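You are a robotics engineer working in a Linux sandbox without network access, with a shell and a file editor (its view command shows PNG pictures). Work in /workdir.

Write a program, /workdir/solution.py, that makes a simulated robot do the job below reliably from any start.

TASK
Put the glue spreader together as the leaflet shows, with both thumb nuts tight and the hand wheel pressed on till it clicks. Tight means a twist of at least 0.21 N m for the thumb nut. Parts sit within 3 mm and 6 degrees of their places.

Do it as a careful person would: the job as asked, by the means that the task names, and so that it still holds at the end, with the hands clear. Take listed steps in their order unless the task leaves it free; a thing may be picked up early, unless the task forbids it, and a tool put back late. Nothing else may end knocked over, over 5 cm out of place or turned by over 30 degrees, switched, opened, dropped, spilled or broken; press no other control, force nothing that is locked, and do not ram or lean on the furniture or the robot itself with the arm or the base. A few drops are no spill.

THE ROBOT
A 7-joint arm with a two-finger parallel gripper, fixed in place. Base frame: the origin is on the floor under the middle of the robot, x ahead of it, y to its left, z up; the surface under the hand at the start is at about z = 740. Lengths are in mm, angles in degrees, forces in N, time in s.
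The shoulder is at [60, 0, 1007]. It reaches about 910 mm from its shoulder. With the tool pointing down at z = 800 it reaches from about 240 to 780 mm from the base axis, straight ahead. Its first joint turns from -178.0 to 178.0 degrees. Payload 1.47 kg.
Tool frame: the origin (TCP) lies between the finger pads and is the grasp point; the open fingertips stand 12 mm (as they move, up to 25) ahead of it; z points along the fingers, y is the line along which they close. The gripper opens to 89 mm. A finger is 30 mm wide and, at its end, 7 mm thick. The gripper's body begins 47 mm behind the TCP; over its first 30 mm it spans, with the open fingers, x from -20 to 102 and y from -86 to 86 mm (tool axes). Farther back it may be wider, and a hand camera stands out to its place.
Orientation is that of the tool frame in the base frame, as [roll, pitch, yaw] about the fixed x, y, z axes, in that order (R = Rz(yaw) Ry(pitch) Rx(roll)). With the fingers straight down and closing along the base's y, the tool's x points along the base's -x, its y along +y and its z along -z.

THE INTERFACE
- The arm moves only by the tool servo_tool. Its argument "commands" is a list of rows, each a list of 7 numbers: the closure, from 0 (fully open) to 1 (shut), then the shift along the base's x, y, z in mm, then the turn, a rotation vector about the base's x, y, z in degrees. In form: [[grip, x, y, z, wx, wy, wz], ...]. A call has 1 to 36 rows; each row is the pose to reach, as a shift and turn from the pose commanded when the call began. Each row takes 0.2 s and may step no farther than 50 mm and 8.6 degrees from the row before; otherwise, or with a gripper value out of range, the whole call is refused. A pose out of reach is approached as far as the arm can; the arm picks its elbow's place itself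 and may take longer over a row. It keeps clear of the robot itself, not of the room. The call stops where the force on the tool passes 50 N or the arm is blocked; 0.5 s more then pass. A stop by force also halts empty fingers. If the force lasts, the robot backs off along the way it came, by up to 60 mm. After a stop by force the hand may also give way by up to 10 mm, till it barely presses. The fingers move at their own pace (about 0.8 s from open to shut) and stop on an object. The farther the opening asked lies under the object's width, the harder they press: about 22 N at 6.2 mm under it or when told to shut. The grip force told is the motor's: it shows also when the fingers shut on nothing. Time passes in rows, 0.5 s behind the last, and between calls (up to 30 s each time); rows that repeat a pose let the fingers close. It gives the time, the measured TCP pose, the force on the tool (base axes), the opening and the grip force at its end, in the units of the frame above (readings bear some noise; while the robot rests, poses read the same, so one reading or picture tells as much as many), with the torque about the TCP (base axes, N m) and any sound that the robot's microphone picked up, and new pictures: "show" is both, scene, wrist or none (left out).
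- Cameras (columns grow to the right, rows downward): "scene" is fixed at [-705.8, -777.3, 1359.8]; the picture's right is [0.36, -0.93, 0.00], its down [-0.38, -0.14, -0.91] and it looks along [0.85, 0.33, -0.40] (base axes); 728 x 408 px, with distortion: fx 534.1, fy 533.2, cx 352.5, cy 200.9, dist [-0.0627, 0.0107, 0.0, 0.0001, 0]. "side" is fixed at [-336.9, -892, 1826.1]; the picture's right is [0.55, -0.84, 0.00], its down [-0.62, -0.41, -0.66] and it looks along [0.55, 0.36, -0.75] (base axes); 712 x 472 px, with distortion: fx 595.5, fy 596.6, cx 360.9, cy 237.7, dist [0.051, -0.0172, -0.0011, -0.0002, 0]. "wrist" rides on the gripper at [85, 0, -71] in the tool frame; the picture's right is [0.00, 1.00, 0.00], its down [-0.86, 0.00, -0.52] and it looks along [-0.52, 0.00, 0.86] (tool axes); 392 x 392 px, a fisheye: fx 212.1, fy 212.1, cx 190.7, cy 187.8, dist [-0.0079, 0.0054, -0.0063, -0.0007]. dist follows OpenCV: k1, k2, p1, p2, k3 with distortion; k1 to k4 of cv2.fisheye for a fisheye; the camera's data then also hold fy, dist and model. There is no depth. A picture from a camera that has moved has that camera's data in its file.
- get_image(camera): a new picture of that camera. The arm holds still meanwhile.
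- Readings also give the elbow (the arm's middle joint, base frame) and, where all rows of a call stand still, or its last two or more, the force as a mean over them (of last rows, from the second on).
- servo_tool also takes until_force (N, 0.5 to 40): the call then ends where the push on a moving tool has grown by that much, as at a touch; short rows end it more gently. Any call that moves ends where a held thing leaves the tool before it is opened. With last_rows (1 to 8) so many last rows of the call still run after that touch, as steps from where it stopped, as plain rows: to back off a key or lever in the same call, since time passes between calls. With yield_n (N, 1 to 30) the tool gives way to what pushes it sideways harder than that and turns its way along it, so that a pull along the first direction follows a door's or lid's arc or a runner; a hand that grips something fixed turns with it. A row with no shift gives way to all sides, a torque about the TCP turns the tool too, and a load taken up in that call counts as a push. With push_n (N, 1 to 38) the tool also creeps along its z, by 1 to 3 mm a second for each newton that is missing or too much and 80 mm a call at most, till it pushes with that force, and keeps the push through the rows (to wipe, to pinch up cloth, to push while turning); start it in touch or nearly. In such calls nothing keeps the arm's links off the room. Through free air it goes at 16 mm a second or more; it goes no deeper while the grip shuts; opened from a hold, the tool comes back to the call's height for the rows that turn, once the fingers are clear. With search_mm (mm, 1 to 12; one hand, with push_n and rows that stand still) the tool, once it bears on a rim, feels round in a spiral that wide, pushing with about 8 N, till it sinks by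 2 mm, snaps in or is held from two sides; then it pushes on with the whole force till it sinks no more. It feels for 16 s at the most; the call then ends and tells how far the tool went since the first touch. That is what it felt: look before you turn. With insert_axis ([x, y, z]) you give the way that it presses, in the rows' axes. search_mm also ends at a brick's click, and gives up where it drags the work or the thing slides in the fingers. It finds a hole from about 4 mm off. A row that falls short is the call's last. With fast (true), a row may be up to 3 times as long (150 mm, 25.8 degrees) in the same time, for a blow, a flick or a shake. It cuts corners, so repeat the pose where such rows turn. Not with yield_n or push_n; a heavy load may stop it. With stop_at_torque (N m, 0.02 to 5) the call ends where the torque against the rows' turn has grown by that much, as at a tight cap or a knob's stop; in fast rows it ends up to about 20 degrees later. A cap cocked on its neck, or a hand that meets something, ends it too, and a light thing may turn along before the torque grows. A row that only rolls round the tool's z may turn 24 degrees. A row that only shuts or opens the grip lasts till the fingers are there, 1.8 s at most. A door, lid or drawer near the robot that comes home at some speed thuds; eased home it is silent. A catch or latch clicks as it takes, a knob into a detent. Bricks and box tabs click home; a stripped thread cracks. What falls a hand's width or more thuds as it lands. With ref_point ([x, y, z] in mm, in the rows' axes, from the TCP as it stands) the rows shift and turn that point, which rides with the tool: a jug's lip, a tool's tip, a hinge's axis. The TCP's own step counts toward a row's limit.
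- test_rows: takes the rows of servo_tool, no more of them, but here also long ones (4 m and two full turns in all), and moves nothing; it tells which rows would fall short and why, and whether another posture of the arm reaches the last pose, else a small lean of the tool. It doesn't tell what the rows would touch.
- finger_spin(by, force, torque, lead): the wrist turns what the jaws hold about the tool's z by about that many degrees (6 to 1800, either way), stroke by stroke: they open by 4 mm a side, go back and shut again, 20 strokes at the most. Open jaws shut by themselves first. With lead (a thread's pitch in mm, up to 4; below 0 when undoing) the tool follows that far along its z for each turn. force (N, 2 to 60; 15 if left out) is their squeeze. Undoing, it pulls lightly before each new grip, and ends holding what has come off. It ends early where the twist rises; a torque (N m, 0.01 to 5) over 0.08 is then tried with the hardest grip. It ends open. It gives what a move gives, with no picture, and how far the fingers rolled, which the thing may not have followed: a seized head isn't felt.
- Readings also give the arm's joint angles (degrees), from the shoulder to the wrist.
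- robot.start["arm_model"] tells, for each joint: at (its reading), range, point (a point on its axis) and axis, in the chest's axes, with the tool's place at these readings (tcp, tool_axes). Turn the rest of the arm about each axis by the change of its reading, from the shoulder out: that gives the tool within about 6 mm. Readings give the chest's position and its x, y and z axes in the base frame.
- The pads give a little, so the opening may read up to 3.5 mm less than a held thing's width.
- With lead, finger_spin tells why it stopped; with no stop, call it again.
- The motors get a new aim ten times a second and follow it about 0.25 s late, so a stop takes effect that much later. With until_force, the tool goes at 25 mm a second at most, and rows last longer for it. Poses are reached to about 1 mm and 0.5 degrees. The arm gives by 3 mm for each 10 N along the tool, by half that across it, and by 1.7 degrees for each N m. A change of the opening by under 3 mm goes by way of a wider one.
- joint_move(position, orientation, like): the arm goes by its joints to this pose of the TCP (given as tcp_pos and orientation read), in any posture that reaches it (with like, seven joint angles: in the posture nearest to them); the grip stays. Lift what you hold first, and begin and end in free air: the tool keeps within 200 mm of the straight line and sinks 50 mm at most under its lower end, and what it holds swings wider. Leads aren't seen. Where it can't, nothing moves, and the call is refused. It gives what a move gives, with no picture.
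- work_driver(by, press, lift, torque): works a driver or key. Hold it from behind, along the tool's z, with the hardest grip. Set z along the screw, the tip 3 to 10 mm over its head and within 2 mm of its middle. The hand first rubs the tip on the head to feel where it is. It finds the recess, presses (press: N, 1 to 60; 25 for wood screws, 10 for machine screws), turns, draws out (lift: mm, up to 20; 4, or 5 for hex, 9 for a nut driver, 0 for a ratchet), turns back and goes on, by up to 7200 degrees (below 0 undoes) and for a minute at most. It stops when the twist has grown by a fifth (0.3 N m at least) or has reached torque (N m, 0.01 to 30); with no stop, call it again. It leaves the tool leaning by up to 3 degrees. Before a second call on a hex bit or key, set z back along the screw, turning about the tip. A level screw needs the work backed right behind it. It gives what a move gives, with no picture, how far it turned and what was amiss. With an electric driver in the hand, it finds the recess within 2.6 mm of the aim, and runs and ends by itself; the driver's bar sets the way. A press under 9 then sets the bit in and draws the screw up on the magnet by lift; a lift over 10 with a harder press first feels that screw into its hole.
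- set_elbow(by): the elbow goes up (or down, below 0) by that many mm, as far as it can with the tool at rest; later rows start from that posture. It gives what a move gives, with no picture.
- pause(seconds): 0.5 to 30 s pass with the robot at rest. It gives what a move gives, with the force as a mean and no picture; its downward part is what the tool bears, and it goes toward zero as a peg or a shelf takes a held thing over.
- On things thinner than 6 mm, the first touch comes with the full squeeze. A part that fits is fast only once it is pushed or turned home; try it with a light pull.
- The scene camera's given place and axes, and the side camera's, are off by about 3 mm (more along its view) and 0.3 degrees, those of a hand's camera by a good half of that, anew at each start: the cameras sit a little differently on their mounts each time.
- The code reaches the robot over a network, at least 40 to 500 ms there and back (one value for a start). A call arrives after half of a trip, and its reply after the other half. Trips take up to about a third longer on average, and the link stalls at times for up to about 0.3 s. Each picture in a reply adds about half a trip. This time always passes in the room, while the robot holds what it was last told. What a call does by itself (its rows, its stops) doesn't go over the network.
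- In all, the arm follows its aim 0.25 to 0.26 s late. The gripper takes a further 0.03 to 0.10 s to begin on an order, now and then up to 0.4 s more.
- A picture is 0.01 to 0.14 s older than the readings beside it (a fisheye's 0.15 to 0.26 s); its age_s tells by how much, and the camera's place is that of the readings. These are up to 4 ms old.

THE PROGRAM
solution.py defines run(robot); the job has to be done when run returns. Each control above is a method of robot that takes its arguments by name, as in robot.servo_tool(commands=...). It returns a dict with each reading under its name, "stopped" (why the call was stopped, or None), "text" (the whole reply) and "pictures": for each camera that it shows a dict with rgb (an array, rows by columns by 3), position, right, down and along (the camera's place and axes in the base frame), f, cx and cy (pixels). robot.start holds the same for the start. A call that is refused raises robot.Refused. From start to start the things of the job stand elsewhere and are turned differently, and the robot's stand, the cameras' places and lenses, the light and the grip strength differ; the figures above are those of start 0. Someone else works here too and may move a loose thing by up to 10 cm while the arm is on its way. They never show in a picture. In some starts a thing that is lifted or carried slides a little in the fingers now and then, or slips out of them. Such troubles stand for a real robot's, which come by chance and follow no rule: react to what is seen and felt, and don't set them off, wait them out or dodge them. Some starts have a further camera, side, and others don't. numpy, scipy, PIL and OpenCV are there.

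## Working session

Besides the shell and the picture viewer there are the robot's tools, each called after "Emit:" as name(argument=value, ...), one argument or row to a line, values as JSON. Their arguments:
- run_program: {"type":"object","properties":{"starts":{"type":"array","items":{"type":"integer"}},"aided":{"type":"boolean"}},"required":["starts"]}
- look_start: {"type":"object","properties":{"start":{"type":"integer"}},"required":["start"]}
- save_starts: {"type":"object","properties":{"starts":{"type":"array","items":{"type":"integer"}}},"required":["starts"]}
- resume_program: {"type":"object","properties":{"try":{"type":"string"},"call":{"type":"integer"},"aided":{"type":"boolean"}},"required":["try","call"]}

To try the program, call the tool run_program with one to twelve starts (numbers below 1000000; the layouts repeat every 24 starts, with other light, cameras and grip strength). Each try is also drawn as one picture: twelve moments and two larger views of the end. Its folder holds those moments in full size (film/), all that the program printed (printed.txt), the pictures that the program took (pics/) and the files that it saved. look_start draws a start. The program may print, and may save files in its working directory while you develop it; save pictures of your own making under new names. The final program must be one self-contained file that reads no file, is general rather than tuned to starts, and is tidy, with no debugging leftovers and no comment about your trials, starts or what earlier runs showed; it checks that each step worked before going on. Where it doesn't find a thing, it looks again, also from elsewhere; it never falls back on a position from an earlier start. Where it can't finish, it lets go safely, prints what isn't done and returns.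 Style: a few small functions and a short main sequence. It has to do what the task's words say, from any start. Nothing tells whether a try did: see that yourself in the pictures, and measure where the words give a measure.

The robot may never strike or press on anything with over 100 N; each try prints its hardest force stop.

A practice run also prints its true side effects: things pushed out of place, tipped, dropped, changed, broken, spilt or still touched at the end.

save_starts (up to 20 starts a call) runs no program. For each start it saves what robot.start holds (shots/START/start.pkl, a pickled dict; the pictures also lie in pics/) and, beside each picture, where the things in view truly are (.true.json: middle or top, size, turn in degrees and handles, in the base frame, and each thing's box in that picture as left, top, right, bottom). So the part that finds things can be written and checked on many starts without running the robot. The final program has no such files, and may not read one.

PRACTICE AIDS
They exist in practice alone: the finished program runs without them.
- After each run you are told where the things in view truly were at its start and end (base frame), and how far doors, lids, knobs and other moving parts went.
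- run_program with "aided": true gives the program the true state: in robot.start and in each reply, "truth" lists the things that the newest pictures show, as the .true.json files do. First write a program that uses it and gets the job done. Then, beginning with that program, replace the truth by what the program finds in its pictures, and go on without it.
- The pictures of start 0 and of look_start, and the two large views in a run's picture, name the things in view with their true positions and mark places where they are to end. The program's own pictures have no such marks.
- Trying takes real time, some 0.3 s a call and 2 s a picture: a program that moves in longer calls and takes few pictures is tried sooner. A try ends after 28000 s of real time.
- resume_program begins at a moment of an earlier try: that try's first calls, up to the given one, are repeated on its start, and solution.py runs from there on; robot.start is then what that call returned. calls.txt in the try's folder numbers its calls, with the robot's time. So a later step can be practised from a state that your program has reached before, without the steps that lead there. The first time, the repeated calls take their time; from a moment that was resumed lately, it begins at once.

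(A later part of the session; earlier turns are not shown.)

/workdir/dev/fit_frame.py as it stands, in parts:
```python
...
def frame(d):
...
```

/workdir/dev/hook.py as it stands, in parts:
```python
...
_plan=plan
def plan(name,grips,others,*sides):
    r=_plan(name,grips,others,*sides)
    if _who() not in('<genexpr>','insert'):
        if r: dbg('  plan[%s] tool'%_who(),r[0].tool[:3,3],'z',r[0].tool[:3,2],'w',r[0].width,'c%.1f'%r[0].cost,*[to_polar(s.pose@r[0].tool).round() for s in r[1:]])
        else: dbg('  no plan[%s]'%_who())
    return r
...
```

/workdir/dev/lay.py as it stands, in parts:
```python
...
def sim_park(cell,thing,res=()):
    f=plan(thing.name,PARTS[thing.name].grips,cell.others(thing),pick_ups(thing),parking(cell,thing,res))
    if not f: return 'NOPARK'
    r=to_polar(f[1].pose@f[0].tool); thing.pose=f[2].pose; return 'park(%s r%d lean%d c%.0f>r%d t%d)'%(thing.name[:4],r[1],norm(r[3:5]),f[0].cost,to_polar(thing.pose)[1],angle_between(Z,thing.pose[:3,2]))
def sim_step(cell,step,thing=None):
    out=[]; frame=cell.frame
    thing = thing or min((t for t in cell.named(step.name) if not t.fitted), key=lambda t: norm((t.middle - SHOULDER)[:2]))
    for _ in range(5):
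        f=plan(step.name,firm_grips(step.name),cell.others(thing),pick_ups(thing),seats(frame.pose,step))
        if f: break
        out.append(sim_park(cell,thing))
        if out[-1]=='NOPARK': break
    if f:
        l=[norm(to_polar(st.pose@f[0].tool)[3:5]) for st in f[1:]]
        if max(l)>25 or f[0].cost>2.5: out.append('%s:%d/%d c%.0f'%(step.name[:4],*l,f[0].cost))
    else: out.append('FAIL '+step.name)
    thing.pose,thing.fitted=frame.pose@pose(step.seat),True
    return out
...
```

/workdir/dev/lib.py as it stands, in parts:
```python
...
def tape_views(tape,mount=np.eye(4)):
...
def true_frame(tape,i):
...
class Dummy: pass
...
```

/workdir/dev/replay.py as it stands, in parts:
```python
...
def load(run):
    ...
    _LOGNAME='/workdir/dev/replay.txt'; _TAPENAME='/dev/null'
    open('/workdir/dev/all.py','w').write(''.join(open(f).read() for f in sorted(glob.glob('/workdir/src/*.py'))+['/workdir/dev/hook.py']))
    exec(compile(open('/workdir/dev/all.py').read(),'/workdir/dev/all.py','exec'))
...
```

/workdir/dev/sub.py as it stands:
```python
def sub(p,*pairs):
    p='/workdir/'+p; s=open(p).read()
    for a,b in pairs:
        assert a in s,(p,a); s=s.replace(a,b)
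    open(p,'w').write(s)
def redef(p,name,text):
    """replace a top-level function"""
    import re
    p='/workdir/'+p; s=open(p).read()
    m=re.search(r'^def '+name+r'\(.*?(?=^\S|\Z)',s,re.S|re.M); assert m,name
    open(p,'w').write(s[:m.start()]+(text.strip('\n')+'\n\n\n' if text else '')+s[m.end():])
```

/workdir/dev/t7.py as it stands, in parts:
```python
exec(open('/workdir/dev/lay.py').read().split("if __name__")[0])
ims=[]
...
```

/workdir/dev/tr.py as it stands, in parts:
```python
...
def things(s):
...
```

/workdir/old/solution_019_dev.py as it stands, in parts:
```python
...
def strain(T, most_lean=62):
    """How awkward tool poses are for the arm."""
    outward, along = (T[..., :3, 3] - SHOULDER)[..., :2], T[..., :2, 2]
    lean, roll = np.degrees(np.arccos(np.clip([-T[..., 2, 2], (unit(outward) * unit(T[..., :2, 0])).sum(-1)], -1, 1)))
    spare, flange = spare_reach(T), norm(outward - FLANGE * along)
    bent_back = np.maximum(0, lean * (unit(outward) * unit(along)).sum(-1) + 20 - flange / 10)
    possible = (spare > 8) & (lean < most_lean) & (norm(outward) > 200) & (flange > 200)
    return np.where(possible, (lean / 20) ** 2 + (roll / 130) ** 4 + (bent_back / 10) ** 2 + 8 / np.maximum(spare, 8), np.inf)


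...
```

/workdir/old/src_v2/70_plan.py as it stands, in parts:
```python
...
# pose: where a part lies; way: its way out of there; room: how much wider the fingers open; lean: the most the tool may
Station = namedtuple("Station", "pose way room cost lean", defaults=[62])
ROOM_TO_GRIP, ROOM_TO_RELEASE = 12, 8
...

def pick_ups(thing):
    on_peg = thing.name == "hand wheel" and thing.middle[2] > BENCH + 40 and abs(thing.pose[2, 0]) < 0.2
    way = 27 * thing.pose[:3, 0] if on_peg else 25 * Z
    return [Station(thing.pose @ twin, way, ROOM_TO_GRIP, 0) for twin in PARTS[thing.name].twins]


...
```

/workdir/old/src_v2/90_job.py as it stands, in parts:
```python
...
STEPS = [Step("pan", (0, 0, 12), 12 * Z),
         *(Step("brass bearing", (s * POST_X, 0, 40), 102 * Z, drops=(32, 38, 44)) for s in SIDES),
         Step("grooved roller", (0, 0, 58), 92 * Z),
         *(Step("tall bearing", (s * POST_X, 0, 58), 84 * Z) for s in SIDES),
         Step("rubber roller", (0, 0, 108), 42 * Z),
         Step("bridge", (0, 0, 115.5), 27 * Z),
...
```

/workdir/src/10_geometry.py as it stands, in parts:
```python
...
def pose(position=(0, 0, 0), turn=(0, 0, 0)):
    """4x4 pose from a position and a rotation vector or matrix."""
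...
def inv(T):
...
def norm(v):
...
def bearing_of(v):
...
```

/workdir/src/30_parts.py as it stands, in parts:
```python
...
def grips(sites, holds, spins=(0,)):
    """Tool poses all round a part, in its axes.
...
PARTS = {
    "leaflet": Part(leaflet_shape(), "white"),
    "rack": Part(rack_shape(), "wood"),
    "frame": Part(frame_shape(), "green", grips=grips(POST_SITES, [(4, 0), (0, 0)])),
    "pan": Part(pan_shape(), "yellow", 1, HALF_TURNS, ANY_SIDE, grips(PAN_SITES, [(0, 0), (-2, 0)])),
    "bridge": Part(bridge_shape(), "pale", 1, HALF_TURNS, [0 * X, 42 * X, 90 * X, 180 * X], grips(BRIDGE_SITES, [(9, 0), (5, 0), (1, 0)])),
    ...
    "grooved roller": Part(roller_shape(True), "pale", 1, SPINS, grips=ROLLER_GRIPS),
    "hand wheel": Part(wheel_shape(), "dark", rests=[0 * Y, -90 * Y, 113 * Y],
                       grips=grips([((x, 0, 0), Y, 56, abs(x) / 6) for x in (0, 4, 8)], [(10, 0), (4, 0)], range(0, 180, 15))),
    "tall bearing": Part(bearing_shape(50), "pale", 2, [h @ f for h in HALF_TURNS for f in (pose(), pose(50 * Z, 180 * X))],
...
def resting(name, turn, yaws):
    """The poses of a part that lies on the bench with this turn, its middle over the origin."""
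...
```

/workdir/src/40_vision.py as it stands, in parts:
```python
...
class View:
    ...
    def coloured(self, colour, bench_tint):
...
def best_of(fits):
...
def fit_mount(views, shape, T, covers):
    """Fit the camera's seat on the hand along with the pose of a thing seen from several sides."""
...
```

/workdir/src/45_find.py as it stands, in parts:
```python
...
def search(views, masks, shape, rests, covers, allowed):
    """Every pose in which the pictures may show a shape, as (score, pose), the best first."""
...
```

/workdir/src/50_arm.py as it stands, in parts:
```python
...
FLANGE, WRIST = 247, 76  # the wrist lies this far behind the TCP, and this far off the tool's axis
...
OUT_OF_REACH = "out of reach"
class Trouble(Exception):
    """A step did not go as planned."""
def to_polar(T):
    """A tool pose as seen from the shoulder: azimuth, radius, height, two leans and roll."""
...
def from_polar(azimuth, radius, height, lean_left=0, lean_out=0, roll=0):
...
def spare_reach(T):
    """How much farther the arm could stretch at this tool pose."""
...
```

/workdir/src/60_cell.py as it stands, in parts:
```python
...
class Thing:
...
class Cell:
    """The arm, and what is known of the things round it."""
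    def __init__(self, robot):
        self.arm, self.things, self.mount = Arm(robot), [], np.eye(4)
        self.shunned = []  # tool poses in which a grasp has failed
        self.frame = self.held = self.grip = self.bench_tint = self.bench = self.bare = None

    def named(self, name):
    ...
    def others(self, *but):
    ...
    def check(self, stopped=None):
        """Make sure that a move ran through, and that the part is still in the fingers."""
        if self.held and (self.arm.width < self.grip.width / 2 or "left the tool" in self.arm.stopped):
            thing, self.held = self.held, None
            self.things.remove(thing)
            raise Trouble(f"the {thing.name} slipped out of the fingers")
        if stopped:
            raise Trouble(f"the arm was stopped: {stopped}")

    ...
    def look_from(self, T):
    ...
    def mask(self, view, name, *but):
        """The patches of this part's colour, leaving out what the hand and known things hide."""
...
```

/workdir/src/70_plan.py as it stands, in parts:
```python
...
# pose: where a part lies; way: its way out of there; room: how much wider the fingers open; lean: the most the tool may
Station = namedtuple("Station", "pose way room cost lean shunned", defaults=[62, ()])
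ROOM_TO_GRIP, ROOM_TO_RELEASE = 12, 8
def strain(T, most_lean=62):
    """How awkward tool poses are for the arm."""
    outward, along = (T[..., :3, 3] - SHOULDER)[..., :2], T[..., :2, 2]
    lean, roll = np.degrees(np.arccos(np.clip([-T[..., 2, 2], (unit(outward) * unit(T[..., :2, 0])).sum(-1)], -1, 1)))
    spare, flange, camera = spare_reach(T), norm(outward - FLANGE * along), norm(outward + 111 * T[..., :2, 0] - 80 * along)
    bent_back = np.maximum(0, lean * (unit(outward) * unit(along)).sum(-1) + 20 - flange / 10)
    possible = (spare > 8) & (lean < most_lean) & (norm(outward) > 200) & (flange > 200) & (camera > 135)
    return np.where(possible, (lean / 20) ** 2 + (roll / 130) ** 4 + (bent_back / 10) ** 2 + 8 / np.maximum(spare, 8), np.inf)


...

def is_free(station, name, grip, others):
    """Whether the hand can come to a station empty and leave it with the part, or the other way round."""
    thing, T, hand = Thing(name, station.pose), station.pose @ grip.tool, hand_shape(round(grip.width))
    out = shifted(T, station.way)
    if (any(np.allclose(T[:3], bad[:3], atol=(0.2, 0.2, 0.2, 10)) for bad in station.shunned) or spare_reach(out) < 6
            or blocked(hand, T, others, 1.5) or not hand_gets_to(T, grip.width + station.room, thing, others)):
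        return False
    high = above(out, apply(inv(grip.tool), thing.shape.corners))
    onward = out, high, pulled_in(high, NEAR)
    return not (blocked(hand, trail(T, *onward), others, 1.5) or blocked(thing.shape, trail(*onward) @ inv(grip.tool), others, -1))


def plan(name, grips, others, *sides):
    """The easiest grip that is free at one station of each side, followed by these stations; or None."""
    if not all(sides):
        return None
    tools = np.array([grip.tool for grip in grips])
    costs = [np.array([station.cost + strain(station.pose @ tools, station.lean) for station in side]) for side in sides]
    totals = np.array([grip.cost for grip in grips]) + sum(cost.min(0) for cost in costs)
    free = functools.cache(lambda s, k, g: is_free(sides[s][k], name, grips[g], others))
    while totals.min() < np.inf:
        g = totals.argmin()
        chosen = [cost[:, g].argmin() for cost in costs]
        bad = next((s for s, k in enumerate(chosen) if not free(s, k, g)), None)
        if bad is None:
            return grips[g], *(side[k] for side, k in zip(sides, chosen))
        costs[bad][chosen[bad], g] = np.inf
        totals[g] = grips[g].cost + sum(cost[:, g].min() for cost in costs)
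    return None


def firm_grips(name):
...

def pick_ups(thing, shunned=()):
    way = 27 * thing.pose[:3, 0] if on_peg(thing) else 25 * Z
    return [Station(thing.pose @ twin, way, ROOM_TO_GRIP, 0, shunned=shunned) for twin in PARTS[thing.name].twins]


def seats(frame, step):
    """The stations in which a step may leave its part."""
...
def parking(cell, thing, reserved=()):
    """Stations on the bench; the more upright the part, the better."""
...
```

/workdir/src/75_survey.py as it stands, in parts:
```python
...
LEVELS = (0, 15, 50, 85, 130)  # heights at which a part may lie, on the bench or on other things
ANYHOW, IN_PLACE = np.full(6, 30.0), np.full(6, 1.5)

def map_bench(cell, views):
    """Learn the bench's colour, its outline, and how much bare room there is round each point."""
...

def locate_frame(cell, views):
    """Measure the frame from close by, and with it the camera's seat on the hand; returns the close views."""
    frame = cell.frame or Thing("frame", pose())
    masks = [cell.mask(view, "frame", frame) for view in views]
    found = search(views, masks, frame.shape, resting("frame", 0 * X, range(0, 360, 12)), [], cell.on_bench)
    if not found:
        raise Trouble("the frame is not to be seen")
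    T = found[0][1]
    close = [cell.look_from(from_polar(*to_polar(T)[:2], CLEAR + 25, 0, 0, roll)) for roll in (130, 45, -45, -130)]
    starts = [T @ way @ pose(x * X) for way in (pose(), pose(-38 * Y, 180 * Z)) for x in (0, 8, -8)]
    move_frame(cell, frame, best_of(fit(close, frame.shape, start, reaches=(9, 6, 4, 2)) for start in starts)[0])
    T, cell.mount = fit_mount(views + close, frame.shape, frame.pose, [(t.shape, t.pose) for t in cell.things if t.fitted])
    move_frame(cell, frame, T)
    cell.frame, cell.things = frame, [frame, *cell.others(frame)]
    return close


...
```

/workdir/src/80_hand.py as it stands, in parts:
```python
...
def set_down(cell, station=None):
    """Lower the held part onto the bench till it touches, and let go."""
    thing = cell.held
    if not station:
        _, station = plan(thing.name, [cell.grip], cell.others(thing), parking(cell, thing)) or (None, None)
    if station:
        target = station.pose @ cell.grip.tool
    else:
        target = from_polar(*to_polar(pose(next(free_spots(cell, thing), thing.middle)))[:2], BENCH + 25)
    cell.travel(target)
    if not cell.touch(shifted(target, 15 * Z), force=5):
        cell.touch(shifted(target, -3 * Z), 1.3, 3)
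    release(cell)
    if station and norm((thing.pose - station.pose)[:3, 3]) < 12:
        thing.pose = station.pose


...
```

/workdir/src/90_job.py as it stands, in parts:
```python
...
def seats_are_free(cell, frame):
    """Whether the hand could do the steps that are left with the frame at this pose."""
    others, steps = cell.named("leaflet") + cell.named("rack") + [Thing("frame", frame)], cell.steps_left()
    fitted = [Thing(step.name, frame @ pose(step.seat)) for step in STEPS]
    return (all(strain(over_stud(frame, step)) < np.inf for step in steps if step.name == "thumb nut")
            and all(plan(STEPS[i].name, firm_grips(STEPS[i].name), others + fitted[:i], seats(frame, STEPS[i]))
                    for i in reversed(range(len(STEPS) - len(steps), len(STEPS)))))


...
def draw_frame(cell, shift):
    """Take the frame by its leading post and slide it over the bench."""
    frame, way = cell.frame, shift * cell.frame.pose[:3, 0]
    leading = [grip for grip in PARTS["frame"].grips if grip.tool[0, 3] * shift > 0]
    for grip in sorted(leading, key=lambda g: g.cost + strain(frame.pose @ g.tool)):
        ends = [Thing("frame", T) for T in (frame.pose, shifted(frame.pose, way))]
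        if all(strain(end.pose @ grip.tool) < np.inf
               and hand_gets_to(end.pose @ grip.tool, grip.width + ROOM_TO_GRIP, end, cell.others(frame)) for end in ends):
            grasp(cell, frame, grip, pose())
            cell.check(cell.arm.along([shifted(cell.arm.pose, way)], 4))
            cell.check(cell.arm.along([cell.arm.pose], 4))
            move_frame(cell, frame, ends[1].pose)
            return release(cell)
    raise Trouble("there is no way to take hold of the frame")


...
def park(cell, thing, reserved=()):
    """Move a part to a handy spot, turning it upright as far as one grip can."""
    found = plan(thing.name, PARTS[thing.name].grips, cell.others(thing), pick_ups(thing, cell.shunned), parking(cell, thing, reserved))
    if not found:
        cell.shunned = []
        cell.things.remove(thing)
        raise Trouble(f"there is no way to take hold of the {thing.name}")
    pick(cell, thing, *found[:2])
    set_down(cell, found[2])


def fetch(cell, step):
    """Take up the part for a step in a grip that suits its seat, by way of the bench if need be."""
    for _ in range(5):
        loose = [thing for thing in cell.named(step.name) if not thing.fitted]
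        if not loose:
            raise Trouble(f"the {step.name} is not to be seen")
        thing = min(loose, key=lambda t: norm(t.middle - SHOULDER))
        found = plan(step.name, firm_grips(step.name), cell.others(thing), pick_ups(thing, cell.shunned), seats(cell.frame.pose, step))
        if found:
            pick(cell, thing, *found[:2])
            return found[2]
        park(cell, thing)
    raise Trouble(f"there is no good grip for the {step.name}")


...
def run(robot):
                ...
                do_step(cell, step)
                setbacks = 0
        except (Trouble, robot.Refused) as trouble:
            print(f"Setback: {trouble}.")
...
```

```bash
cd /workdir && export OMP_NUM_THREADS=1 OPENBLAS_NUM_THREADS=1; cat /tmp/collect.txt | grep start; cat > dev/surv.py <<'E'
"""all surveys of the tapes: (run, picture numbers, number of fitted parts)"""
import re
def all_surveys(*prefixes):
    for d in sorted(sum((glob.glob(f'/workdir/runs/{p}*') for p in prefixes),[])):
        if not os.path.exists(d+'/tape.pkl'): continue
        L=open(d+'/log.txt').read().split('\n'); first=True
        for a,l in enumerate(L):
            if not l.startswith('>> survey'): continue
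            pics=[]; b=a+1
            while b<len(L) and not re.match(r'>> (?!find_|inspect)|!! |  mount|>> (find_|inspect)|  refit',L[b]):
                if L[b].endswith('picture'): pics.append(int(L[b].split()[0][1:]))
                b+=1
            c=next((j for j in range(a,len(L)) if L[j].startswith('  mount')),None)
            if c is None: continue
            m=[float(x) for x in re.findall(r'-?\d+\.\d*(?:e-?\d+)?',L[c])]
            e=next(j for j in range(c+1,len(L)) if not re.match(r'   [a-z]',L[j]))
            yield d.split('/')[-1],pics,sum('FITTED' in x for x in L[c:e]),pose(m[:3],m[3:6]),first
            first=False
E
cat > /tmp/f1.py <<'E'
exec(open('/workdir/dev/lib.py').read()); exec(open('/workdir/dev/surv.py').read())
F=PARTS['frame'].shape; last=None
for run,pics,n,mount,first in all_surveys('022','019_start4'):
    if len(pics)<10: continue
    if run!=last: tape=load(run); last=run; m0=mount
    ids,get=tape_views(tape,np.eye(4) if first else m0)
    pics=pics[:10] if not first else pics[:next(k for k in range(len(pics),0,-1) if abs(to_polar(get(pics[k-1]).tool)[5]+130)<3)][-10:]
    V=[get(i) for i in pics]; T=true_frame(tape,pics[-1]); cov=lambda T:[(PARTS[s.name].shape,T@pose(s.seat)) for s in STEPS[:n]]
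    o=[]
    for vs in (V[:6],V[6:]):
        for S in (T,T@pose(25*X),T@pose(25*Y),T@pose(-38*Y,180*Z)):
            U,m=fit(vs,F,S,cov(S),reaches=(9,6,4,2)); o.append('%.2f/%.0f'%(m,norm((U-T)[:3,3])))
        o.append('|')
    print(run,n,*o,flush=True)
E
python /tmp/f1.py
```

```text
022_start52 418 419 79
022_start69 535 536 86
019_start40 0 0.53/0 0.23/22 0.25/24 0.21/37 | 0.47/1 0.19/23 0.19/24 0.14/37 |
019_start40 0 0.58/1 0.31/17 0.26/25 0.22/36 | 0.58/0 0.19/24 0.22/24 0.17/37 |
019_start40 1 0.48/0 0.27/17 0.27/24 0.25/37 | 0.56/1 0.18/23 0.24/25 0.15/37 |
019_start40 7 0.48/1 0.27/18 0.23/24 0.26/38 | 0.52/0 0.19/25 0.22/24 0.18/37 |
019_start40 7 0.49/1 0.30/19 0.24/24 0.27/37 | 0.55/1 0.19/25 0.20/25 0.19/37 |
019_start41 0 0.35/2 0.21/15 0.18/26 0.16/36 | 0.33/1 0.13/22 0.17/24 0.12/35 |
019_start41 5 0.56/0 0.26/19 0.17/24 0.20/38 | 0.61/0 0.20/26 0.18/24 0.15/39 |
019_start44 0 0.52/2 0.24/19 0.23/22 0.14/37 | 0.27/1 0.12/22 0.15/24 0.10/35 |
019_start44 0 0.56/1 0.24/19 0.26/23 0.18/36 | 0.59/1 0.17/22 0.21/23 0.13/38 |
019_start45 0 0.59/2 0.24/21 0.26/21 0.21/38 | 0.46/1 0.17/23 0.21/23 0.14/38 |
019_start45 0 0.61/1 0.26/18 0.27/24 0.21/36 | 0.63/1 0.18/23 0.23/24 0.14/38 |
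019_start46 0 0.55/1 0.26/13 0.21/24 0.16/34 | 0.48/0 0.18/23 0.19/23 0.11/39 |
019_start47 0 0.48/3 0.17/21 0.17/27 0.14/35 | 0.21/1 0.15/19 0.12/25 0.11/34 |
022_start49 0 0.57/1 0.24/18 0.25/23 0.18/38 | 0.52/1 0.15/23 0.19/23 0.10/40 |
022_start49 0 0.56/0 0.23/19 0.23/23 0.19/38 | 0.51/0 0.14/21 0.20/23 0.11/39 |
022_start52 0 0.50/2 0.21/21 0.26/21 0.24/37 | 0.41/0 0.14/21 0.17/25 0.14/36 |
022_start52 0 0.57/1 0.26/22 0.30/24 0.23/35 | 0.57/0 0.20/21 0.22/24 0.16/37 |
022_start52 10 0.49/1 0.30/21 0.18/28 0.26/36 | 0.58/1 0.27/21 0.18/28 0.14/33 |
022_start55 0 0.42/2 0.22/22 0.20/18 0.22/36 | 0.33/1 0.14/25 0.11/24 0.13/34 |
022_start55 0 0.51/1 0.21/22 0.17/20 0.22/38 | 0.54/0 0.15/25 0.15/24 0.11/35 |
022_start55 2 0.54/1 0.25/23 0.20/23 0.23/35 | 0.51/1 0.17/23 0.17/24 0.12/35 |
022_start55 2 0.55/0 0.25/21 0.21/23 0.24/33 | 0.52/0 0.17/23 0.13/25 0.13/36 |
022_start55 2 0.53/0 0.24/22 0.20/23 0.23/34 | 0.53/0 0.17/23 0.12/25 0.12/34 |
022_start55 2 0.53/0 0.25/22 0.19/23 0.23/34 | 0.56/0 0.17/23 0.13/25 0.14/36 |
022_start56 0 0.52/0 0.23/18 0.25/24 0.24/34 | 0.58/0 0.21/25 0.22/24 0.16/36 |
022_start56 0 0.60/1 0.26/20 0.22/27 0.21/37 | 0.61/1 0.20/23 0.23/24 0.12/34 |
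022_start59 0 0.60/1 0.25/18 0.23/25 0.23/37 | 0.56/1 0.20/22 0.20/23 0.17/38 |
022_start59 2 0.64/1 0.26/21 0.24/23 0.26/36 | 0.63/1 0.24/22 0.20/23 0.17/36 |
022_start59 9 0.59/1 0.28/18 0.21/25 0.24/34 | 0.63/1 0.29/23 0.19/24 0.19/39 |
022_start59 9 0.59/1 0.31/16 0.20/23 0.27/34 | 0.61/1 0.28/23 0.19/24 0.14/37 |
022_start60 0 0.63/2 0.25/16 0.27/22 0.19/34 | 0.31/0 0.19/22 0.16/25 0.13/36 |
022_start60 1 0.59/1 0.24/20 0.25/24 0.24/39 | 0.55/1 0.19/23 0.21/24 0.20/40 |
022_start64 0 0.51/2 0.23/22 0.25/25 0.21/35 | 0.31/1 0.18/25 0.17/26 0.17/34 |
022_start64 0 0.59/1 0.27/21 0.26/24 0.23/36 | 0.63/0 0.23/25 0.24/24 0.18/37 |
022_start69 0 0.45/1 0.21/24 0.21/22 0.15/38 | 0.39/1 0.14/20 0.18/23 0.12/38 |
022_start69 0 0.53/0 0.22/20 0.23/22 0.19/37 | 0.54/0 0.16/22 0.19/24 0.12/37 |
022_start69 10 0.49/0 0.27/22 0.16/30 0.20/39 | 0.52/0 0.21/23 0.13/25 0.16/37 |
022_start69 10 0.48/0 0.27/22 0.16/27 0.19/39 | 0.53/0 0.21/24 0.14/25 0.18/37 |
```

```bash
cd /workdir && export OMP_NUM_THREADS=1 OPENBLAS_NUM_THREADS=1; cp -r src old/src_v3; cat > /tmp/e1.py <<'E'
exec(open('/workdir/dev/sub.py').read())
redef('src/75_survey.py','locate_frame','''
def riders(cell, T):
    """The fitted parts' shapes and poses if the frame stands at this pose."""
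    return [(t.shape, T @ inv(cell.frame.pose) @ t.pose) for t in cell.things if t.fitted]


def fit_frame(cell, views, starts):
    return best_of(fit(views, PARTS["frame"].shape, T, riders(cell, T), reaches=(9, 6, 4, 2)) for T in starts)


def search_frame(cell, views):
    """Where the frame stands, roughly; the green outline alone does not tell which way round."""
    masks = [cell.mask(view, "frame", *cell.named("frame")) for view in views]
    found = search(views, masks, PARTS["frame"].shape, resting("frame", 0 * X, range(0, 360, 12)), [], cell.on_bench)
    if not found:
        raise Trouble("the frame is not to be seen")
    shifts = [pose((x, y, 0)) for x in (0, 13, -13) for y in (0, 13, -13)]
    return fit_frame(cell, views, [found[0][1] @ way @ shift for way in (pose(), pose(-38 * Y, 180 * Z)) for shift in shifts])[0]


def locate_frame(cell, views):
    """Measure the frame from close by, and with it the camera's seat on the hand; returns the close views."""
    T, match = fit_frame(cell, views, [cell.frame.pose]) if cell.frame else (None, 0)
    if match < FRAME_MATCH:
        T = search_frame(cell, views)
    close = [cell.look_from(from_polar(*to_polar(T)[:2], CLEAR + 25, 0, 0, roll)) for roll in (130, 45, -45, -130)]
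    T, mount = fit_mount(views + close, PARTS["frame"].shape, T, riders(cell, T))
    if fit_frame(cell, close, [T])[1] < FRAME_MATCH:
        raise Trouble("the frame does not show clearly")
    if not cell.frame:
        cell.frame = Thing("frame", T)
    move_frame(cell, T)
    cell.mount, cell.things = mount, [cell.frame, *cell.others(cell.frame)]
    return close
''')
redef('src/75_survey.py','move_frame','''
def move_frame(cell, T):
    change = T @ inv(cell.frame.pose)
    for thing in [cell.frame, *(t for t in cell.things if t.fitted)]:
        thing.pose = change @ thing.pose
''')
sub('src/75_survey.py',('ANYHOW, IN_PLACE =','FRAME_MATCH = 0.38  # least share of the frame\'s edges that must match\nANYHOW, IN_PLACE ='))
sub('src/90_job.py',('move_frame(cell, frame, ends[1].pose)','move_frame(cell, ends[1].pose)'))
E
python /tmp/e1.py; cat > /tmp/f2.py <<'E'
exec(open('/workdir/dev/lib.py').read()); exec(open('/workdir/dev/surv.py').read())
F=PARTS['frame'].shape; last=None; rng=np.random.default_rng(1)
for run,pics,n,mount,first in all_surveys(*sys.argv[1:]):
    if len(pics)<10: continue
    if run!=last: tape=load(run); last=run; m0=mount
    ids,get=tape_views(tape,np.eye(4) if first else m0)
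    pics=pics[:10] if not first else pics[:next(k for k in range(len(pics),0,-1) if abs(to_polar(get(pics[k-1]).tool)[5]+130)<3)][-10:]
    if not first and n<3: continue
    V=[get(i) for i in pics]; T=true_frame(tape,pics[-1])
    r=Dummy(); r.start=tape[0][2]; c=Cell(r); map_bench(c,V[:6])
    if not first:
        W=T@pose((*rng.uniform(-70,70,2),0),Z*rng.uniform(-20,20)); c.frame=Thing('frame',W); c.things=[c.frame]; c.mount=m0
        for s in STEPS[:n]: c.things.append(Thing(s.name,W@pose(s.seat))); c.things[-1].fitted=True
    it=iter(V[6:]); c.look_from=lambda T: next(it); t0=time.time()
    try: locate_frame(c,V[:6]); D=inv(T)@c.frame.pose; print(run,n,D[:3,3],'%.1f'%bearing_of(D[:3,0]),'match %.2f'%fit_frame(c,V[6:],[c.frame.pose])[1],'mount diff',(inv(m0)@c.mount)[:3,3],'%.0fs'%(time.time()-t0),flush=True)
    except Trouble as e: print(run,n,e,flush=True)
E
python /tmp/f2.py 022 019
```

```text
019_start25 0 [ 0.38 -0.82  0.  ] -0.4 match 0.63 mount diff [ 0. -0. -0.] 12s
019_start28 0 [-0.22 -0.51  0.  ] 0.3 match 0.60 mount diff [-0.    0.01  0.  ] 11s
019_start28 4 the frame does not show clearly
019_start28 10 the frame is not to be seen
019_start30 0 [-0.55 -0.59 -0.  ] -0.5 match 0.56 mount diff [ 0.01  0.02 -0.01] 13s
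019_start31 0 [ 0.45 -0.6   0.  ] -0.3 match 0.55 mount diff [ 0. -0.  0.] 15s
019_start32 0 [ 0.65  0.23 -0.  ] 0.1 match 0.59 mount diff [ 0. -0.  0.] 13s
019_start32 4 [-0.23  0.12  0.  ] 0.4 match 0.60 mount diff [-0.11  0.39 -0.2 ] 21s
019_start32 8 the frame does not show clearly
019_start38 0 [-0.23  0.44 -0.  ] 0.4 match 0.62 mount diff [ 0. -0.  0.] 15s
019_start40 0 [0.3 0.2 0. ] -0.1 match 0.55 mount diff [ 0. -0. -0.] 12s
019_start40 7 [-0.37  0.24  0.  ] -0.4 match 0.53 mount diff [0.47 0.11 0.31] 23s
019_start40 7 [-0.36  0.66  0.  ] -0.3 match 0.54 mount diff [-0.39 -0.89 -0.18] 25s
019_start41 0 [ 0.25  0.05 -0.  ] -0.4 match 0.62 mount diff [ 0.   -0.01 -0.  ] 13s
019_start41 5 [ 0.25  0.14 -0.  ] -0.4 match 0.61 mount diff [ 0.38 -0.05  0.08] 22s
019_start44 0 [ 0.38 -0.77 -0.  ] -0.2 match 0.60 mount diff [0.   0.   0.01] 14s
019_start45 0 [ 0.67 -0.1  -0.  ] 0.1 match 0.61 mount diff [-0.  0. -0.] 10s
019_start46 0 [-0.44 -0.18  0.  ] 0.4 match 0.58 mount diff [ 0.   -0.   -0.01] 13s
019_start47 0 [0.51 0.32 0.  ] 0.3 match 0.50 mount diff [-0.  0.  0.] 12s
022_start49 0 [ 0.23 -0.46  0.  ] -0.2 match 0.54 mount diff [-0.01  0.01 -0.  ] 11s
022_start52 0 [-0.31  0.49 -0.  ] 0.3 match 0.61 mount diff [-0.  0.  0.] 12s
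022_start52 10 [-0.86 -0.06  0.  ] 0.5 match 0.62 mount diff [ 0.1  -0.31  0.1 ] 17s
022_start55 0 [ 0.28 -0.7   0.  ] -0.3 match 0.56 mount diff [ 0.01 -0.   -0.  ] 11s
022_start56 0 [ 0.08 -0.02  0.  ] 0.1 match 0.61 mount diff [0. 0. 0.] 13s
022_start59 0 [-0.07 -0.69 -0.  ] 0.2 match 0.63 mount diff [-0.01 -0.    0.  ] 13s
022_start59 9 the frame is not to be seen
022_start59 9 the frame is not to be seen
022_start60 0 [-0.85 -0.01 -0.  ] -0.2 match 0.66 mount diff [-0.    0.01 -0.  ] 13s
022_start64 0 [0.63 0.3  0.  ] -0.1 match 0.62 mount diff [ 0.  0. -0.] 9s
022_start69 0 [ 0.67  0.06 -0.  ] 0.0 match 0.53 mount diff [ 0.01 -0.02  0.  ] 12s
022_start69 10 [-0.39 -0.1   0.  ] 0.4 match 0.52 mount diff [0.23 0.2  0.2 ] 26s
022_start69 10 [-0.37 -0.11  0.  ] 0.4 match 0.54 mount diff [ 0.24 -0.26  0.35] 24s
```

```bash
cd /workdir && export OMP_NUM_THREADS=1 OPENBLAS_NUM_THREADS=1; cat > /tmp/e2.py <<'E'
exec(open('/workdir/dev/sub.py').read())
sub('src/75_survey.py',('''    masks = [cell.mask(view, "frame", *cell.named("frame")) for view in views]
''','''    masks = [cell.mask(view, "frame", *cell.things) for view in views]
    for view, mask in zip(views, masks):
        mask.patches[(mask.patches == 0) & ~view.coloured("wood", cell.bench_tint)] = -1
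'''))
E
python /tmp/e2.py; python /tmp/f2.py 022 019
```

```text
019_start25 0 [ 0.38 -0.82  0.  ] -0.4 match 0.63 mount diff [0. 0. 0.] 13s
019_start28 0 [-0.22 -0.51  0.  ] 0.3 match 0.60 mount diff [0. 0. 0.] 14s
019_start28 4 [-0.25 -0.29  0.  ] 0.2 match 0.59 mount diff [ 0.47 -0.43  0.18] 16s
019_start28 10 [-0.25 -0.45  0.  ] 0.4 match 0.57 mount diff [ 0.22 -0.34  0.23] 21s
019_start30 0 [-0.55 -0.59 -0.  ] -0.5 match 0.56 mount diff [ 0.    0.01 -0.01] 13s
019_start31 0 [ 0.45 -0.6   0.  ] -0.3 match 0.55 mount diff [ 0.01 -0.01  0.  ] 14s
019_start32 0 [ 0.65  0.23 -0.  ] 0.1 match 0.59 mount diff [-0.  0.  0.] 12s
019_start32 4 [-0.23  0.12  0.  ] 0.4 match 0.60 mount diff [-0.11  0.4  -0.19] 19s
019_start32 8 [-0.39  0.01  0.  ] 0.4 match 0.55 mount diff [-0.02  0.19 -0.04] 27s
019_start38 0 [-0.23  0.44 -0.  ] 0.4 match 0.62 mount diff [ 0. -0. -0.] 12s
019_start40 0 [0.3 0.2 0. ] -0.1 match 0.55 mount diff [ 0. -0. -0.] 9s
019_start40 7 [-0.37  0.24  0.  ] -0.4 match 0.53 mount diff [0.47 0.1  0.31] 24s
019_start40 7 [-0.37  0.66  0.  ] -0.3 match 0.54 mount diff [-0.39 -0.9  -0.18] 25s
019_start41 0 [ 0.25  0.05 -0.  ] -0.4 match 0.62 mount diff [ 0.   -0.01 -0.  ] 13s
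019_start41 5 [ 0.25  0.14 -0.  ] -0.4 match 0.61 mount diff [ 0.39 -0.05  0.08] 22s
019_start44 0 [ 0.38 -0.77 -0.  ] -0.2 match 0.60 mount diff [-0.    0.01  0.  ] 13s
019_start45 0 [ 0.67 -0.1  -0.  ] 0.1 match 0.61 mount diff [-0.01  0.01 -0.  ] 12s
019_start46 0 [-0.44 -0.18  0.  ] 0.4 match 0.58 mount diff [ 0.01 -0.   -0.01] 18s
019_start47 0 [0.51 0.32 0.  ] 0.3 match 0.50 mount diff [-0.  0.  0.] 16s
022_start49 0 [ 0.23 -0.46  0.  ] -0.2 match 0.54 mount diff [ 0.  0. -0.] 16s
022_start52 0 [-0.32  0.49 -0.  ] 0.3 match 0.61 mount diff [-0.    0.    0.01] 19s
022_start52 10 [-0.86 -0.07  0.  ] 0.5 match 0.61 mount diff [ 0.16 -0.3   0.11] 23s
022_start55 0 [ 0.28 -0.7   0.  ] -0.3 match 0.56 mount diff [0.01 0.01 0.  ] 16s
022_start56 0 [ 0.08 -0.02  0.  ] 0.1 match 0.61 mount diff [-0.01 -0.   -0.  ] 17s
022_start59 0 [-0.08 -0.69 -0.  ] 0.2 match 0.63 mount diff [0. 0. 0.] 16s
022_start59 9 [-0.06 -1.02  0.  ] 0.2 match 0.65 mount diff [ 0.11  0.19 -0.03] 27s
022_start59 9 [ 0.04 -0.89  0.  ] 0.2 match 0.65 mount diff [ 0.42  0.56 -0.13] 27s
022_start60 0 [-0.85 -0.01 -0.  ] -0.2 match 0.66 mount diff [-0.    0.01 -0.  ] 15s
022_start64 0 [0.64 0.3  0.  ] -0.1 match 0.62 mount diff [-0.  0.  0.] 13s
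022_start69 0 [ 0.67  0.06 -0.  ] 0.0 match 0.53 mount diff [ 0.   -0.01  0.  ] 12s
Still running in the background as job /tmp/bash_jobs.1000/9802c09082ec (pid 6919).
```

```bash
cd /workdir && export OMP_NUM_THREADS=1 OPENBLAS_NUM_THREADS=1; cat > /tmp/e3.py <<'E'
exec(open('/workdir/dev/sub.py').read())
sub('src/70_plan.py',
 ('"pose way room cost lean shunned", defaults=[62, ()])','"pose way room cost lean", defaults=[62])'),
 ('''    spare, flange, camera = spare_reach(T), norm(outward - FLANGE * along), norm(outward + 111 * T[..., :2, 0] - 80 * along)
''','''    spare, flange = spare_reach(T), norm(outward - FLANGE * along)
'''),
 ('(norm(outward) > 200) & (flange > 200) & (camera > 135)','(norm(outward) > 215) & (flange > 245)'),
 ('''    return np.where(possible, (lean / 20) ** 2 + (roll / 130) ** 4 + (bent_back / 10) ** 2 + 8 / np.maximum(spare, 8), np.inf)''',
  '''    cramped = (roll / 130) ** 4 * np.maximum(1, (380 - flange) / 20) + (bent_back / 10) ** 2
    return np.where(possible, (lean / 20) ** 2 + cramped + 8 / np.maximum(spare, 8), np.inf)'''),
 ('def is_free(station, name, grip, others):','def is_free(station, name, grip, others, shunned):'),
 ('''    if (any(np.allclose(T[:3], bad[:3], atol=(0.2, 0.2, 0.2, 10)) for bad in station.shunned) or spare_reach(out) < 6
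''','''    if (any(np.allclose(T[:2], bad[:2], atol=(0.2, 0.2, 0.2, 50)) for bad in shunned) or strain(out) == np.inf
'''),
 ('def plan(name, grips, others, *sides):','def plan(name, grips, others, sides, shunned=()):'),
 ('is_free(sides[s][k], name, grips[g], others))','is_free(sides[s][k], name, grips[g], others, shunned))'),
 ('def pick_ups(thing, shunned=()):','def pick_ups(thing):'),
 ('ROOM_TO_GRIP, 0, shunned=shunned)','ROOM_TO_GRIP, 0)'),
)
sub('src/60_cell.py',('self.shunned = []  # tool poses in which a grasp has failed','self.shunned = []  # tool poses in which a grasp has failed or the arm fell short'),
 ('''still in the fingers."""
''','''still in the fingers."""
        if self.arm.stopped == OUT_OF_REACH:
            self.shunned.append(self.arm.pose)
'''))
sub('src/80_hand.py',('plan(thing.name, [cell.grip], cell.others(thing), parking(cell, thing))','plan(thing.name, [cell.grip], cell.others(thing), [parking(cell, thing)], cell.shunned)'))
sub('src/90_job.py',('others + fitted[:i], seats(frame, STEPS[i]))','others + fitted[:i], [seats(frame, STEPS[i])])'),
 ('''    found = plan(thing.name, PARTS[thing.name].grips, cell.others(thing), pick_ups(thing, cell.shunned), parking(cell, thing, reserved))
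''','''    sides = pick_ups(thing), parking(cell, thing, reserved)
    found = plan(thing.name, PARTS[thing.name].grips, cell.others(thing), sides, cell.shunned)
'''),
 ('''        found = plan(step.name, firm_grips(step.name), cell.others(thing), pick_ups(thing, cell.shunned), seats(cell.frame.pose, step))
''','''        sides = pick_ups(thing), seats(cell.frame.pose, step)
        found = plan(step.name, firm_grips(step.name), cell.others(thing), sides, cell.shunned)
'''),
 ('                setbacks = 0\n','                setbacks, cell.shunned = 0, []\n'))
sub('src/30_parts.py',('rests=[0 * Y, -90 * Y, 113 * Y]','rests=[22.5 * X, -22.5 * X, -90 * Y, 113 * Y]'),
 ('Y, 56, abs(x) / 6) for x in (0, 4, 8)], [(10, 0), (4, 0)], range(0, 180, 15))','Y, 55, abs(x) / 6) for x in (0, 4, 8)], [(10, 0), (4, 0)], np.arange(0, 180, 22.5))'))
sub('dev/hook.py',('''def plan(name,grips,others,*sides):
    r=_plan(name,grips,others,*sides)''','''def plan(name,*a):
    r=_plan(name,*a)'''))
sub('dev/lay.py',('pick_ups(thing),parking(cell,thing,res))','(pick_ups(thing),parking(cell,thing,res)))'),('pick_ups(thing),seats(frame.pose,step))','(pick_ups(thing),seats(frame.pose,step)))'))
E
python /tmp/e3.py; cat /tmp/bash_jobs.1000/9802c09082ec/stdout | tail -2; cat /tmp/collect.txt | grep start; timeout 560 python dev/lay.py 0 2 3 5 6 7 9 10 11 12 13 14 15 17 18 19 20 22 23
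```

```text
022_start69 10 [-0.4 -0.1  0. ] 0.4 match 0.52 mount diff [0.24 0.21 0.2 ] 24s
022_start69 10 [-0.37 -0.11  0.  ] 0.4 match 0.54 mount diff [ 0.23 -0.26  0.35] 24s
022_start52 418 419 79
022_start69 535 536 86
022_start55 677 678 128
022_start59 478 479 90
019_start40 89 513 14
019_start32 501 502 87
0 L [566, 563] 4+5s
2 L [488, 649] 7+5s
3 - [649, 627] brid:22/22 c3 3+4s
5 - [383, 376] brid:15/15 c3 3+4s
6 L [592, 417] 4+5s
7 - [439, 298] park(bras r834 lean37 c3>r469 t0) brid:15/15 c3 3+4s
9 - [512, 511] 3+3s
10 - [350, 473] brid:15/15 c3 9+6s
11 L [418, 494] park(pan r784 lean22 c3>r457 t0) 3+5s
12 L [600, 524] park(bras r840 lean52 c2>r530 t0) brid:30/30 c1 3+5s
13 - [547, 663] bras:30/30 c1 brid:15/15 c9 5+4s
14 - [468, 464] park(tall r766 lean15 c1>r467 t0) 3+5s
15 L [577, 598] 4+4s
17 - [518, 464] park(pan r756 lean22 c2>r471 t0) 3+4s
18 - [379, 386] 3+4s
19 L [422, 601] 8+5s
20 - [322, 502] hand:23/33 c1 24+6s
22 L [583, 573] brid:7/7 c8 4+4s
23 - [575, 603] brid:22/22 c4 4+5s
```

```bash
cd /workdir && export OMP_NUM_THREADS=1 OPENBLAS_NUM_THREADS=1; (timeout 560 python dev/lay.py 1 8 21 20 > /tmp/l1.txt &) ; timeout 560 python dev/lay.py 4 16; sleep 20; cat /tmp/l1.txt; awk '/do_step brass/{n++} n>=1' runs/022_start55/log.txt | grep -v "#[0-9]" | grep -v "^   [a-z]" | cut -c1-170 | head -110
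```

```text
4 L [254, 434] DRAW -40 brid:22/22 c4 hand:23/33 c1 27+19s
16 L [519, 697] DRAW 20 hand:45/16 c2 20+11s
1 L [659, 479] DRAW -60 brid:15/15 c3 hand:45/16 c2 44+12s
8 L [713, 536] DRAW -100 29+8s
>> do_step brass bearing
  plan[fetch] tool [ 0.    5.17 30.3 ] z [ 0.   -0.26 -0.97] w 21.2 c0.0 [ 48. 753. 770.  12.   9.  52.] [ 13. 449. 842.  13.   7.  62.]
>> pick brass bearing
  refit brass bearing score 0.39 moved [-1.39  1.09 -0.  ] 4.1 at [559.21 566.83 740.  ]
  refit brass bearing score 0.49 moved [ 0.41 -1.26 -0.  ] 1.3 at [559.92 565.71 740.  ]
>> insert brass bearing
  held brass bearing match0 0.67 best 0.67(0) shift [-0.08  0.    0.16] turn [ 0. -0. -0.]
>> feel_in 2.5 5
>> release
  fit[check_seat] ['brass bearing'] match 0.58 moved [ 0.21 -0.45 -0.17] [-0.09  0.05 -1.1 ] at [499.76 103.57 779.83] 164.0
>> do_step brass bearing
  no plan[fetch]
>> park brass bearing
  plan[park] tool [-6.53  6.53 32.89] z [ 0.43 -0.43 -0.79] w 39 c21.7 [ 40. 835. 773. -13.  35. -21.] [ 58. 566. 773. -32.  20. -58.]
>> pick brass bearing
  refit brass bearing score 0.43 moved [ 1.59 -0.68 -0.  ] -1.8 at [710.68 539.   740.  ]
  refit brass bearing score 0.53 moved [-1.7   1.09 -0.  ] -0.2 at [708.92 538.   740.  ]
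>> set_down
!! TROUBLE the brass bearing slipped out of the fingers
>> get_clear
>> survey
  refit rubber roller score 0.32 moved [-0.13  0.62 -0.  ] 0.1 at [ 585.19 -233.91  778.9 ]
  refit grooved roller score 0.41 moved [ 0.5   0.93 -0.  ] 0.0 at [ 512.64 -199.78  778.9 ]
  refit hand wheel score 0.24 moved [ 0.13  0.86 -0.  ] 0.1 at [ 663.86 -264.18  786.9 ]
  refit bridge score 0.47 moved [-0.78  0.11  0.  ] 0.0 at [760.42 403.18 740.  ]
  refit tall bearing score 0.38 moved [-0.28  0.6  -0.  ] -0.5 at [391.3  255.71 740.  ]
  refit tall bearing score 0.44 moved [-1.44 -0.9  -0.  ] 0.9 at [379.9  349.71 740.  ]
  refit thumb nut score 0.30 moved [-0.68 -0.09 -0.  ] 6.9 at [497.38 411.52 740.  ]
  refit thumb nut score 0.37 moved [-1.19 -0.23 -0.  ] -10.8 at [458.64 258.41 740.  ]
>> find_astray brass bearing 0
>> inspect brass bearing
  fit[inspect] ['brass bearing'] match 0.26 moved [0.1  0.26 2.91] [-0.88  1.35  0.51] at [379.21 557.24 742.91] 61.7
  fit[inspect] ['brass bearing'] match 0.23 moved [-1.87 -3.5  -0.99] [ 5.03 -2.07 -7.89] at [373.76 548.45 749.15] 149.5
  fit[inspect] ['brass bearing'] match 0.46 moved [-0.29  0.1   0.15] [ 0.42 -0.11  0.06] at [373.99 548.42 750.89] 90.4
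  fit[inspect] ['brass bearing'] match 0.28 moved [-0.63  0.6  -2.82] [ 1.21  2.58 -0.18] at [379.09 557.83 760.82] -118.8
  inspected [374.01 548.24 750.6 ] tilt 90
<< inspect 10.7s
<< find_astray 16.1s
  mount [ 1.35  2.27 -0.53] [ 0.11  0.15 -0.06]
<< survey 25.9s
>> make_room
>> do_step brass bearing
  no plan[fetch]
>> park brass bearing
  plan[park] tool [-19.42   0.    11.  ] z [ 1.  0. -0.] w 34 c1.0 [ 60. 643. 770.  -0.   0.   1.] [ 57. 573. 770.  -0.  -0. -12.]
>> pick brass bearing
  refit brass bearing score 0.46 moved [ 0.   -0.94  0.35] 0.0 at [375.   548.09 750.6 ]
  refit brass bearing score 0.37 moved [ 0.    0.89 -0.8 ] -0.0 at [373.84 547.8  750.6 ]
>> set_down
>> release
  no plan[fetch]
>> park brass bearing
  plan[park] tool [-19.42   0.    11.  ] z [ 1.  0. -0.] w 34 c1.0 [ 57. 573. 770.  -0.  -0. -12.] [ 57. 573. 770.  -0.  -0. -12.]
>> pick brass bearing
  refit brass bearing score 0.46 moved [0.   0.42 1.04] -0.0 at [364.07 474.67 750.6 ]
  refit brass bearing score 0.42 moved [ 0.   -0.82 -0.79] -0.0 at [364.06 473.53 750.6 ]
>> set_down
>> release
  no plan[fetch]
>> park brass bearing
  plan[park] tool [-19.42   0.    11.  ] z [ 1.  0. -0.] w 34 c1.0 [ 57. 573. 770.  -0.  -0. -12.] [ 57. 573. 770.  -0.  -0. -12.]
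>> pick brass bearing
  refit brass bearing score 0.45 moved [ 0.   -0.15  0.89] -0.0 at [364.37 474.16 750.6 ]
  refit brass bearing score 0.44 moved [ 0.   -0.65 -0.1 ] -0.0 at [364.77 473.64 750.6 ]
>> set_down
!! TROUBLE the brass bearing slipped out of the fingers
>> get_clear
>> survey
  refit rubber roller score 0.33 moved [ 0.25  0.28 -0.  ] -0.1 at [ 585.34 -234.25  778.9 ]
  refit grooved roller score 0.38 moved [-0.26 -0.29  0.  ] -0.1 at [ 512.49 -199.42  778.9 ]
  refit hand wheel score 0.21 moved [0.1  0.21 0.  ] -0.2 at [ 664.01 -264.36  786.9 ]
  refit bridge score 0.46 moved [-0.72 -0.68  0.  ] -0.2 at [759.66 402.54 740.  ]
  refit tall bearing score 0.40 moved [ 0.08 -0.45  0.  ] 0.0 at [391.67 255.97 740.  ]
  refit tall bearing score 0.44 moved [ 0.75  0.13 -0.  ] 0.4 at [380.6  350.02 740.  ]
  refit thumb nut score 0.33 moved [ 0.16 -0.44 -0.  ] 1.4 at [497.6 411.1 740. ]
  refit thumb nut score 0.44 moved [ 0.3   0.11 -0.  ] -7.5 at [458.96 258.38 740.  ]
>> find_astray brass bearing 0
>> inspect brass bearing
  fit[inspect] ['brass bearing'] match 0.14 moved [-1.8  -1.25  1.02] [-3.14  6.55 -2.25] at [349.05 504.84 752.42] -162.8
  fit[inspect] ['brass bearing'] match 0.44 moved [0.16 0.41 0.05] [ 0.05  0.25 -0.61] at [342.91 494.82 757.42] 135.7
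  fit[inspect] ['brass bearing'] match 0.21 moved [-4.87 -1.25  0.59] [-0.42  8.57 -0.58] at [354.99 495.98 761.99] 32.6
  fit[inspect] ['brass bearing'] match 0.19 moved [ 1.47 -1.43  0.47] [ -5.2  -18.23  -7.41] at [348.03 498.92 764.02] -48.5
  inspected [342.99 494.67 757.  ] tilt 90
<< inspect 17.7s
<< find_astray 27.2s
  mount [ 0.82  2.03 -0.26] [0.03 0.24 0.02]
<< survey 40.0s
>> make_room
>> do_step brass bearing
  no plan[fetch]
>> park brass bearing
  plan[park] tool [ 0.   19.98 11.  ] z [ 0. -1. -0.] w 21.2 c0.0 [ 60. 581. 777.   0.  -0. -14.] [ 58. 582. 777.  -0.  -0. -13.]
>> pick brass bearing
  refit brass bearing score 0.37 moved [ 0.77 -0.   -0.59] -0.0 at [342.02 494.78 757.  ]
  refit brass bearing score 0.44 moved [-1.09 -0.   -0.02] 0.0 at [342.78 493.99 757.  ]
>> set_down
>> release
  no plan[fetch]
>> park brass bearing
  plan[park] tool [ 0.   19.98 11.  ] z [ 0. -1. -0.] w 21.2 c0.0 [ 58. 582. 777.  -0.  -0. -13.] [ 58. 582. 777.  -0.  -0. -13.]
>> pick brass bearing
  refit brass bearing score 0.39 moved [-0.17 -0.    0.91] -0.0 at [364.4  484.16 757.  ]
  refit brass bearing score 0.35 moved [-0.57 -0.   -0.51] 0.0 at [364.43 483.39 757.  ]
>> set_down
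>> release
  no plan[fetch]
>> park brass bearing
  plan[park] tool [ 0.   19.98 11.  ] z [ 0. -1. -0.] w 21.2 c0.0 [ 58. 582. 777.  -0.  -0. -13.] [ 58. 582. 777.  -0.  -0. -13.]
>> pick brass bearing
  refit brass bearing score 0.38 moved [ 0.87 -0.    0.69] -0.0 at [363.51 484.74 757.  ]
```

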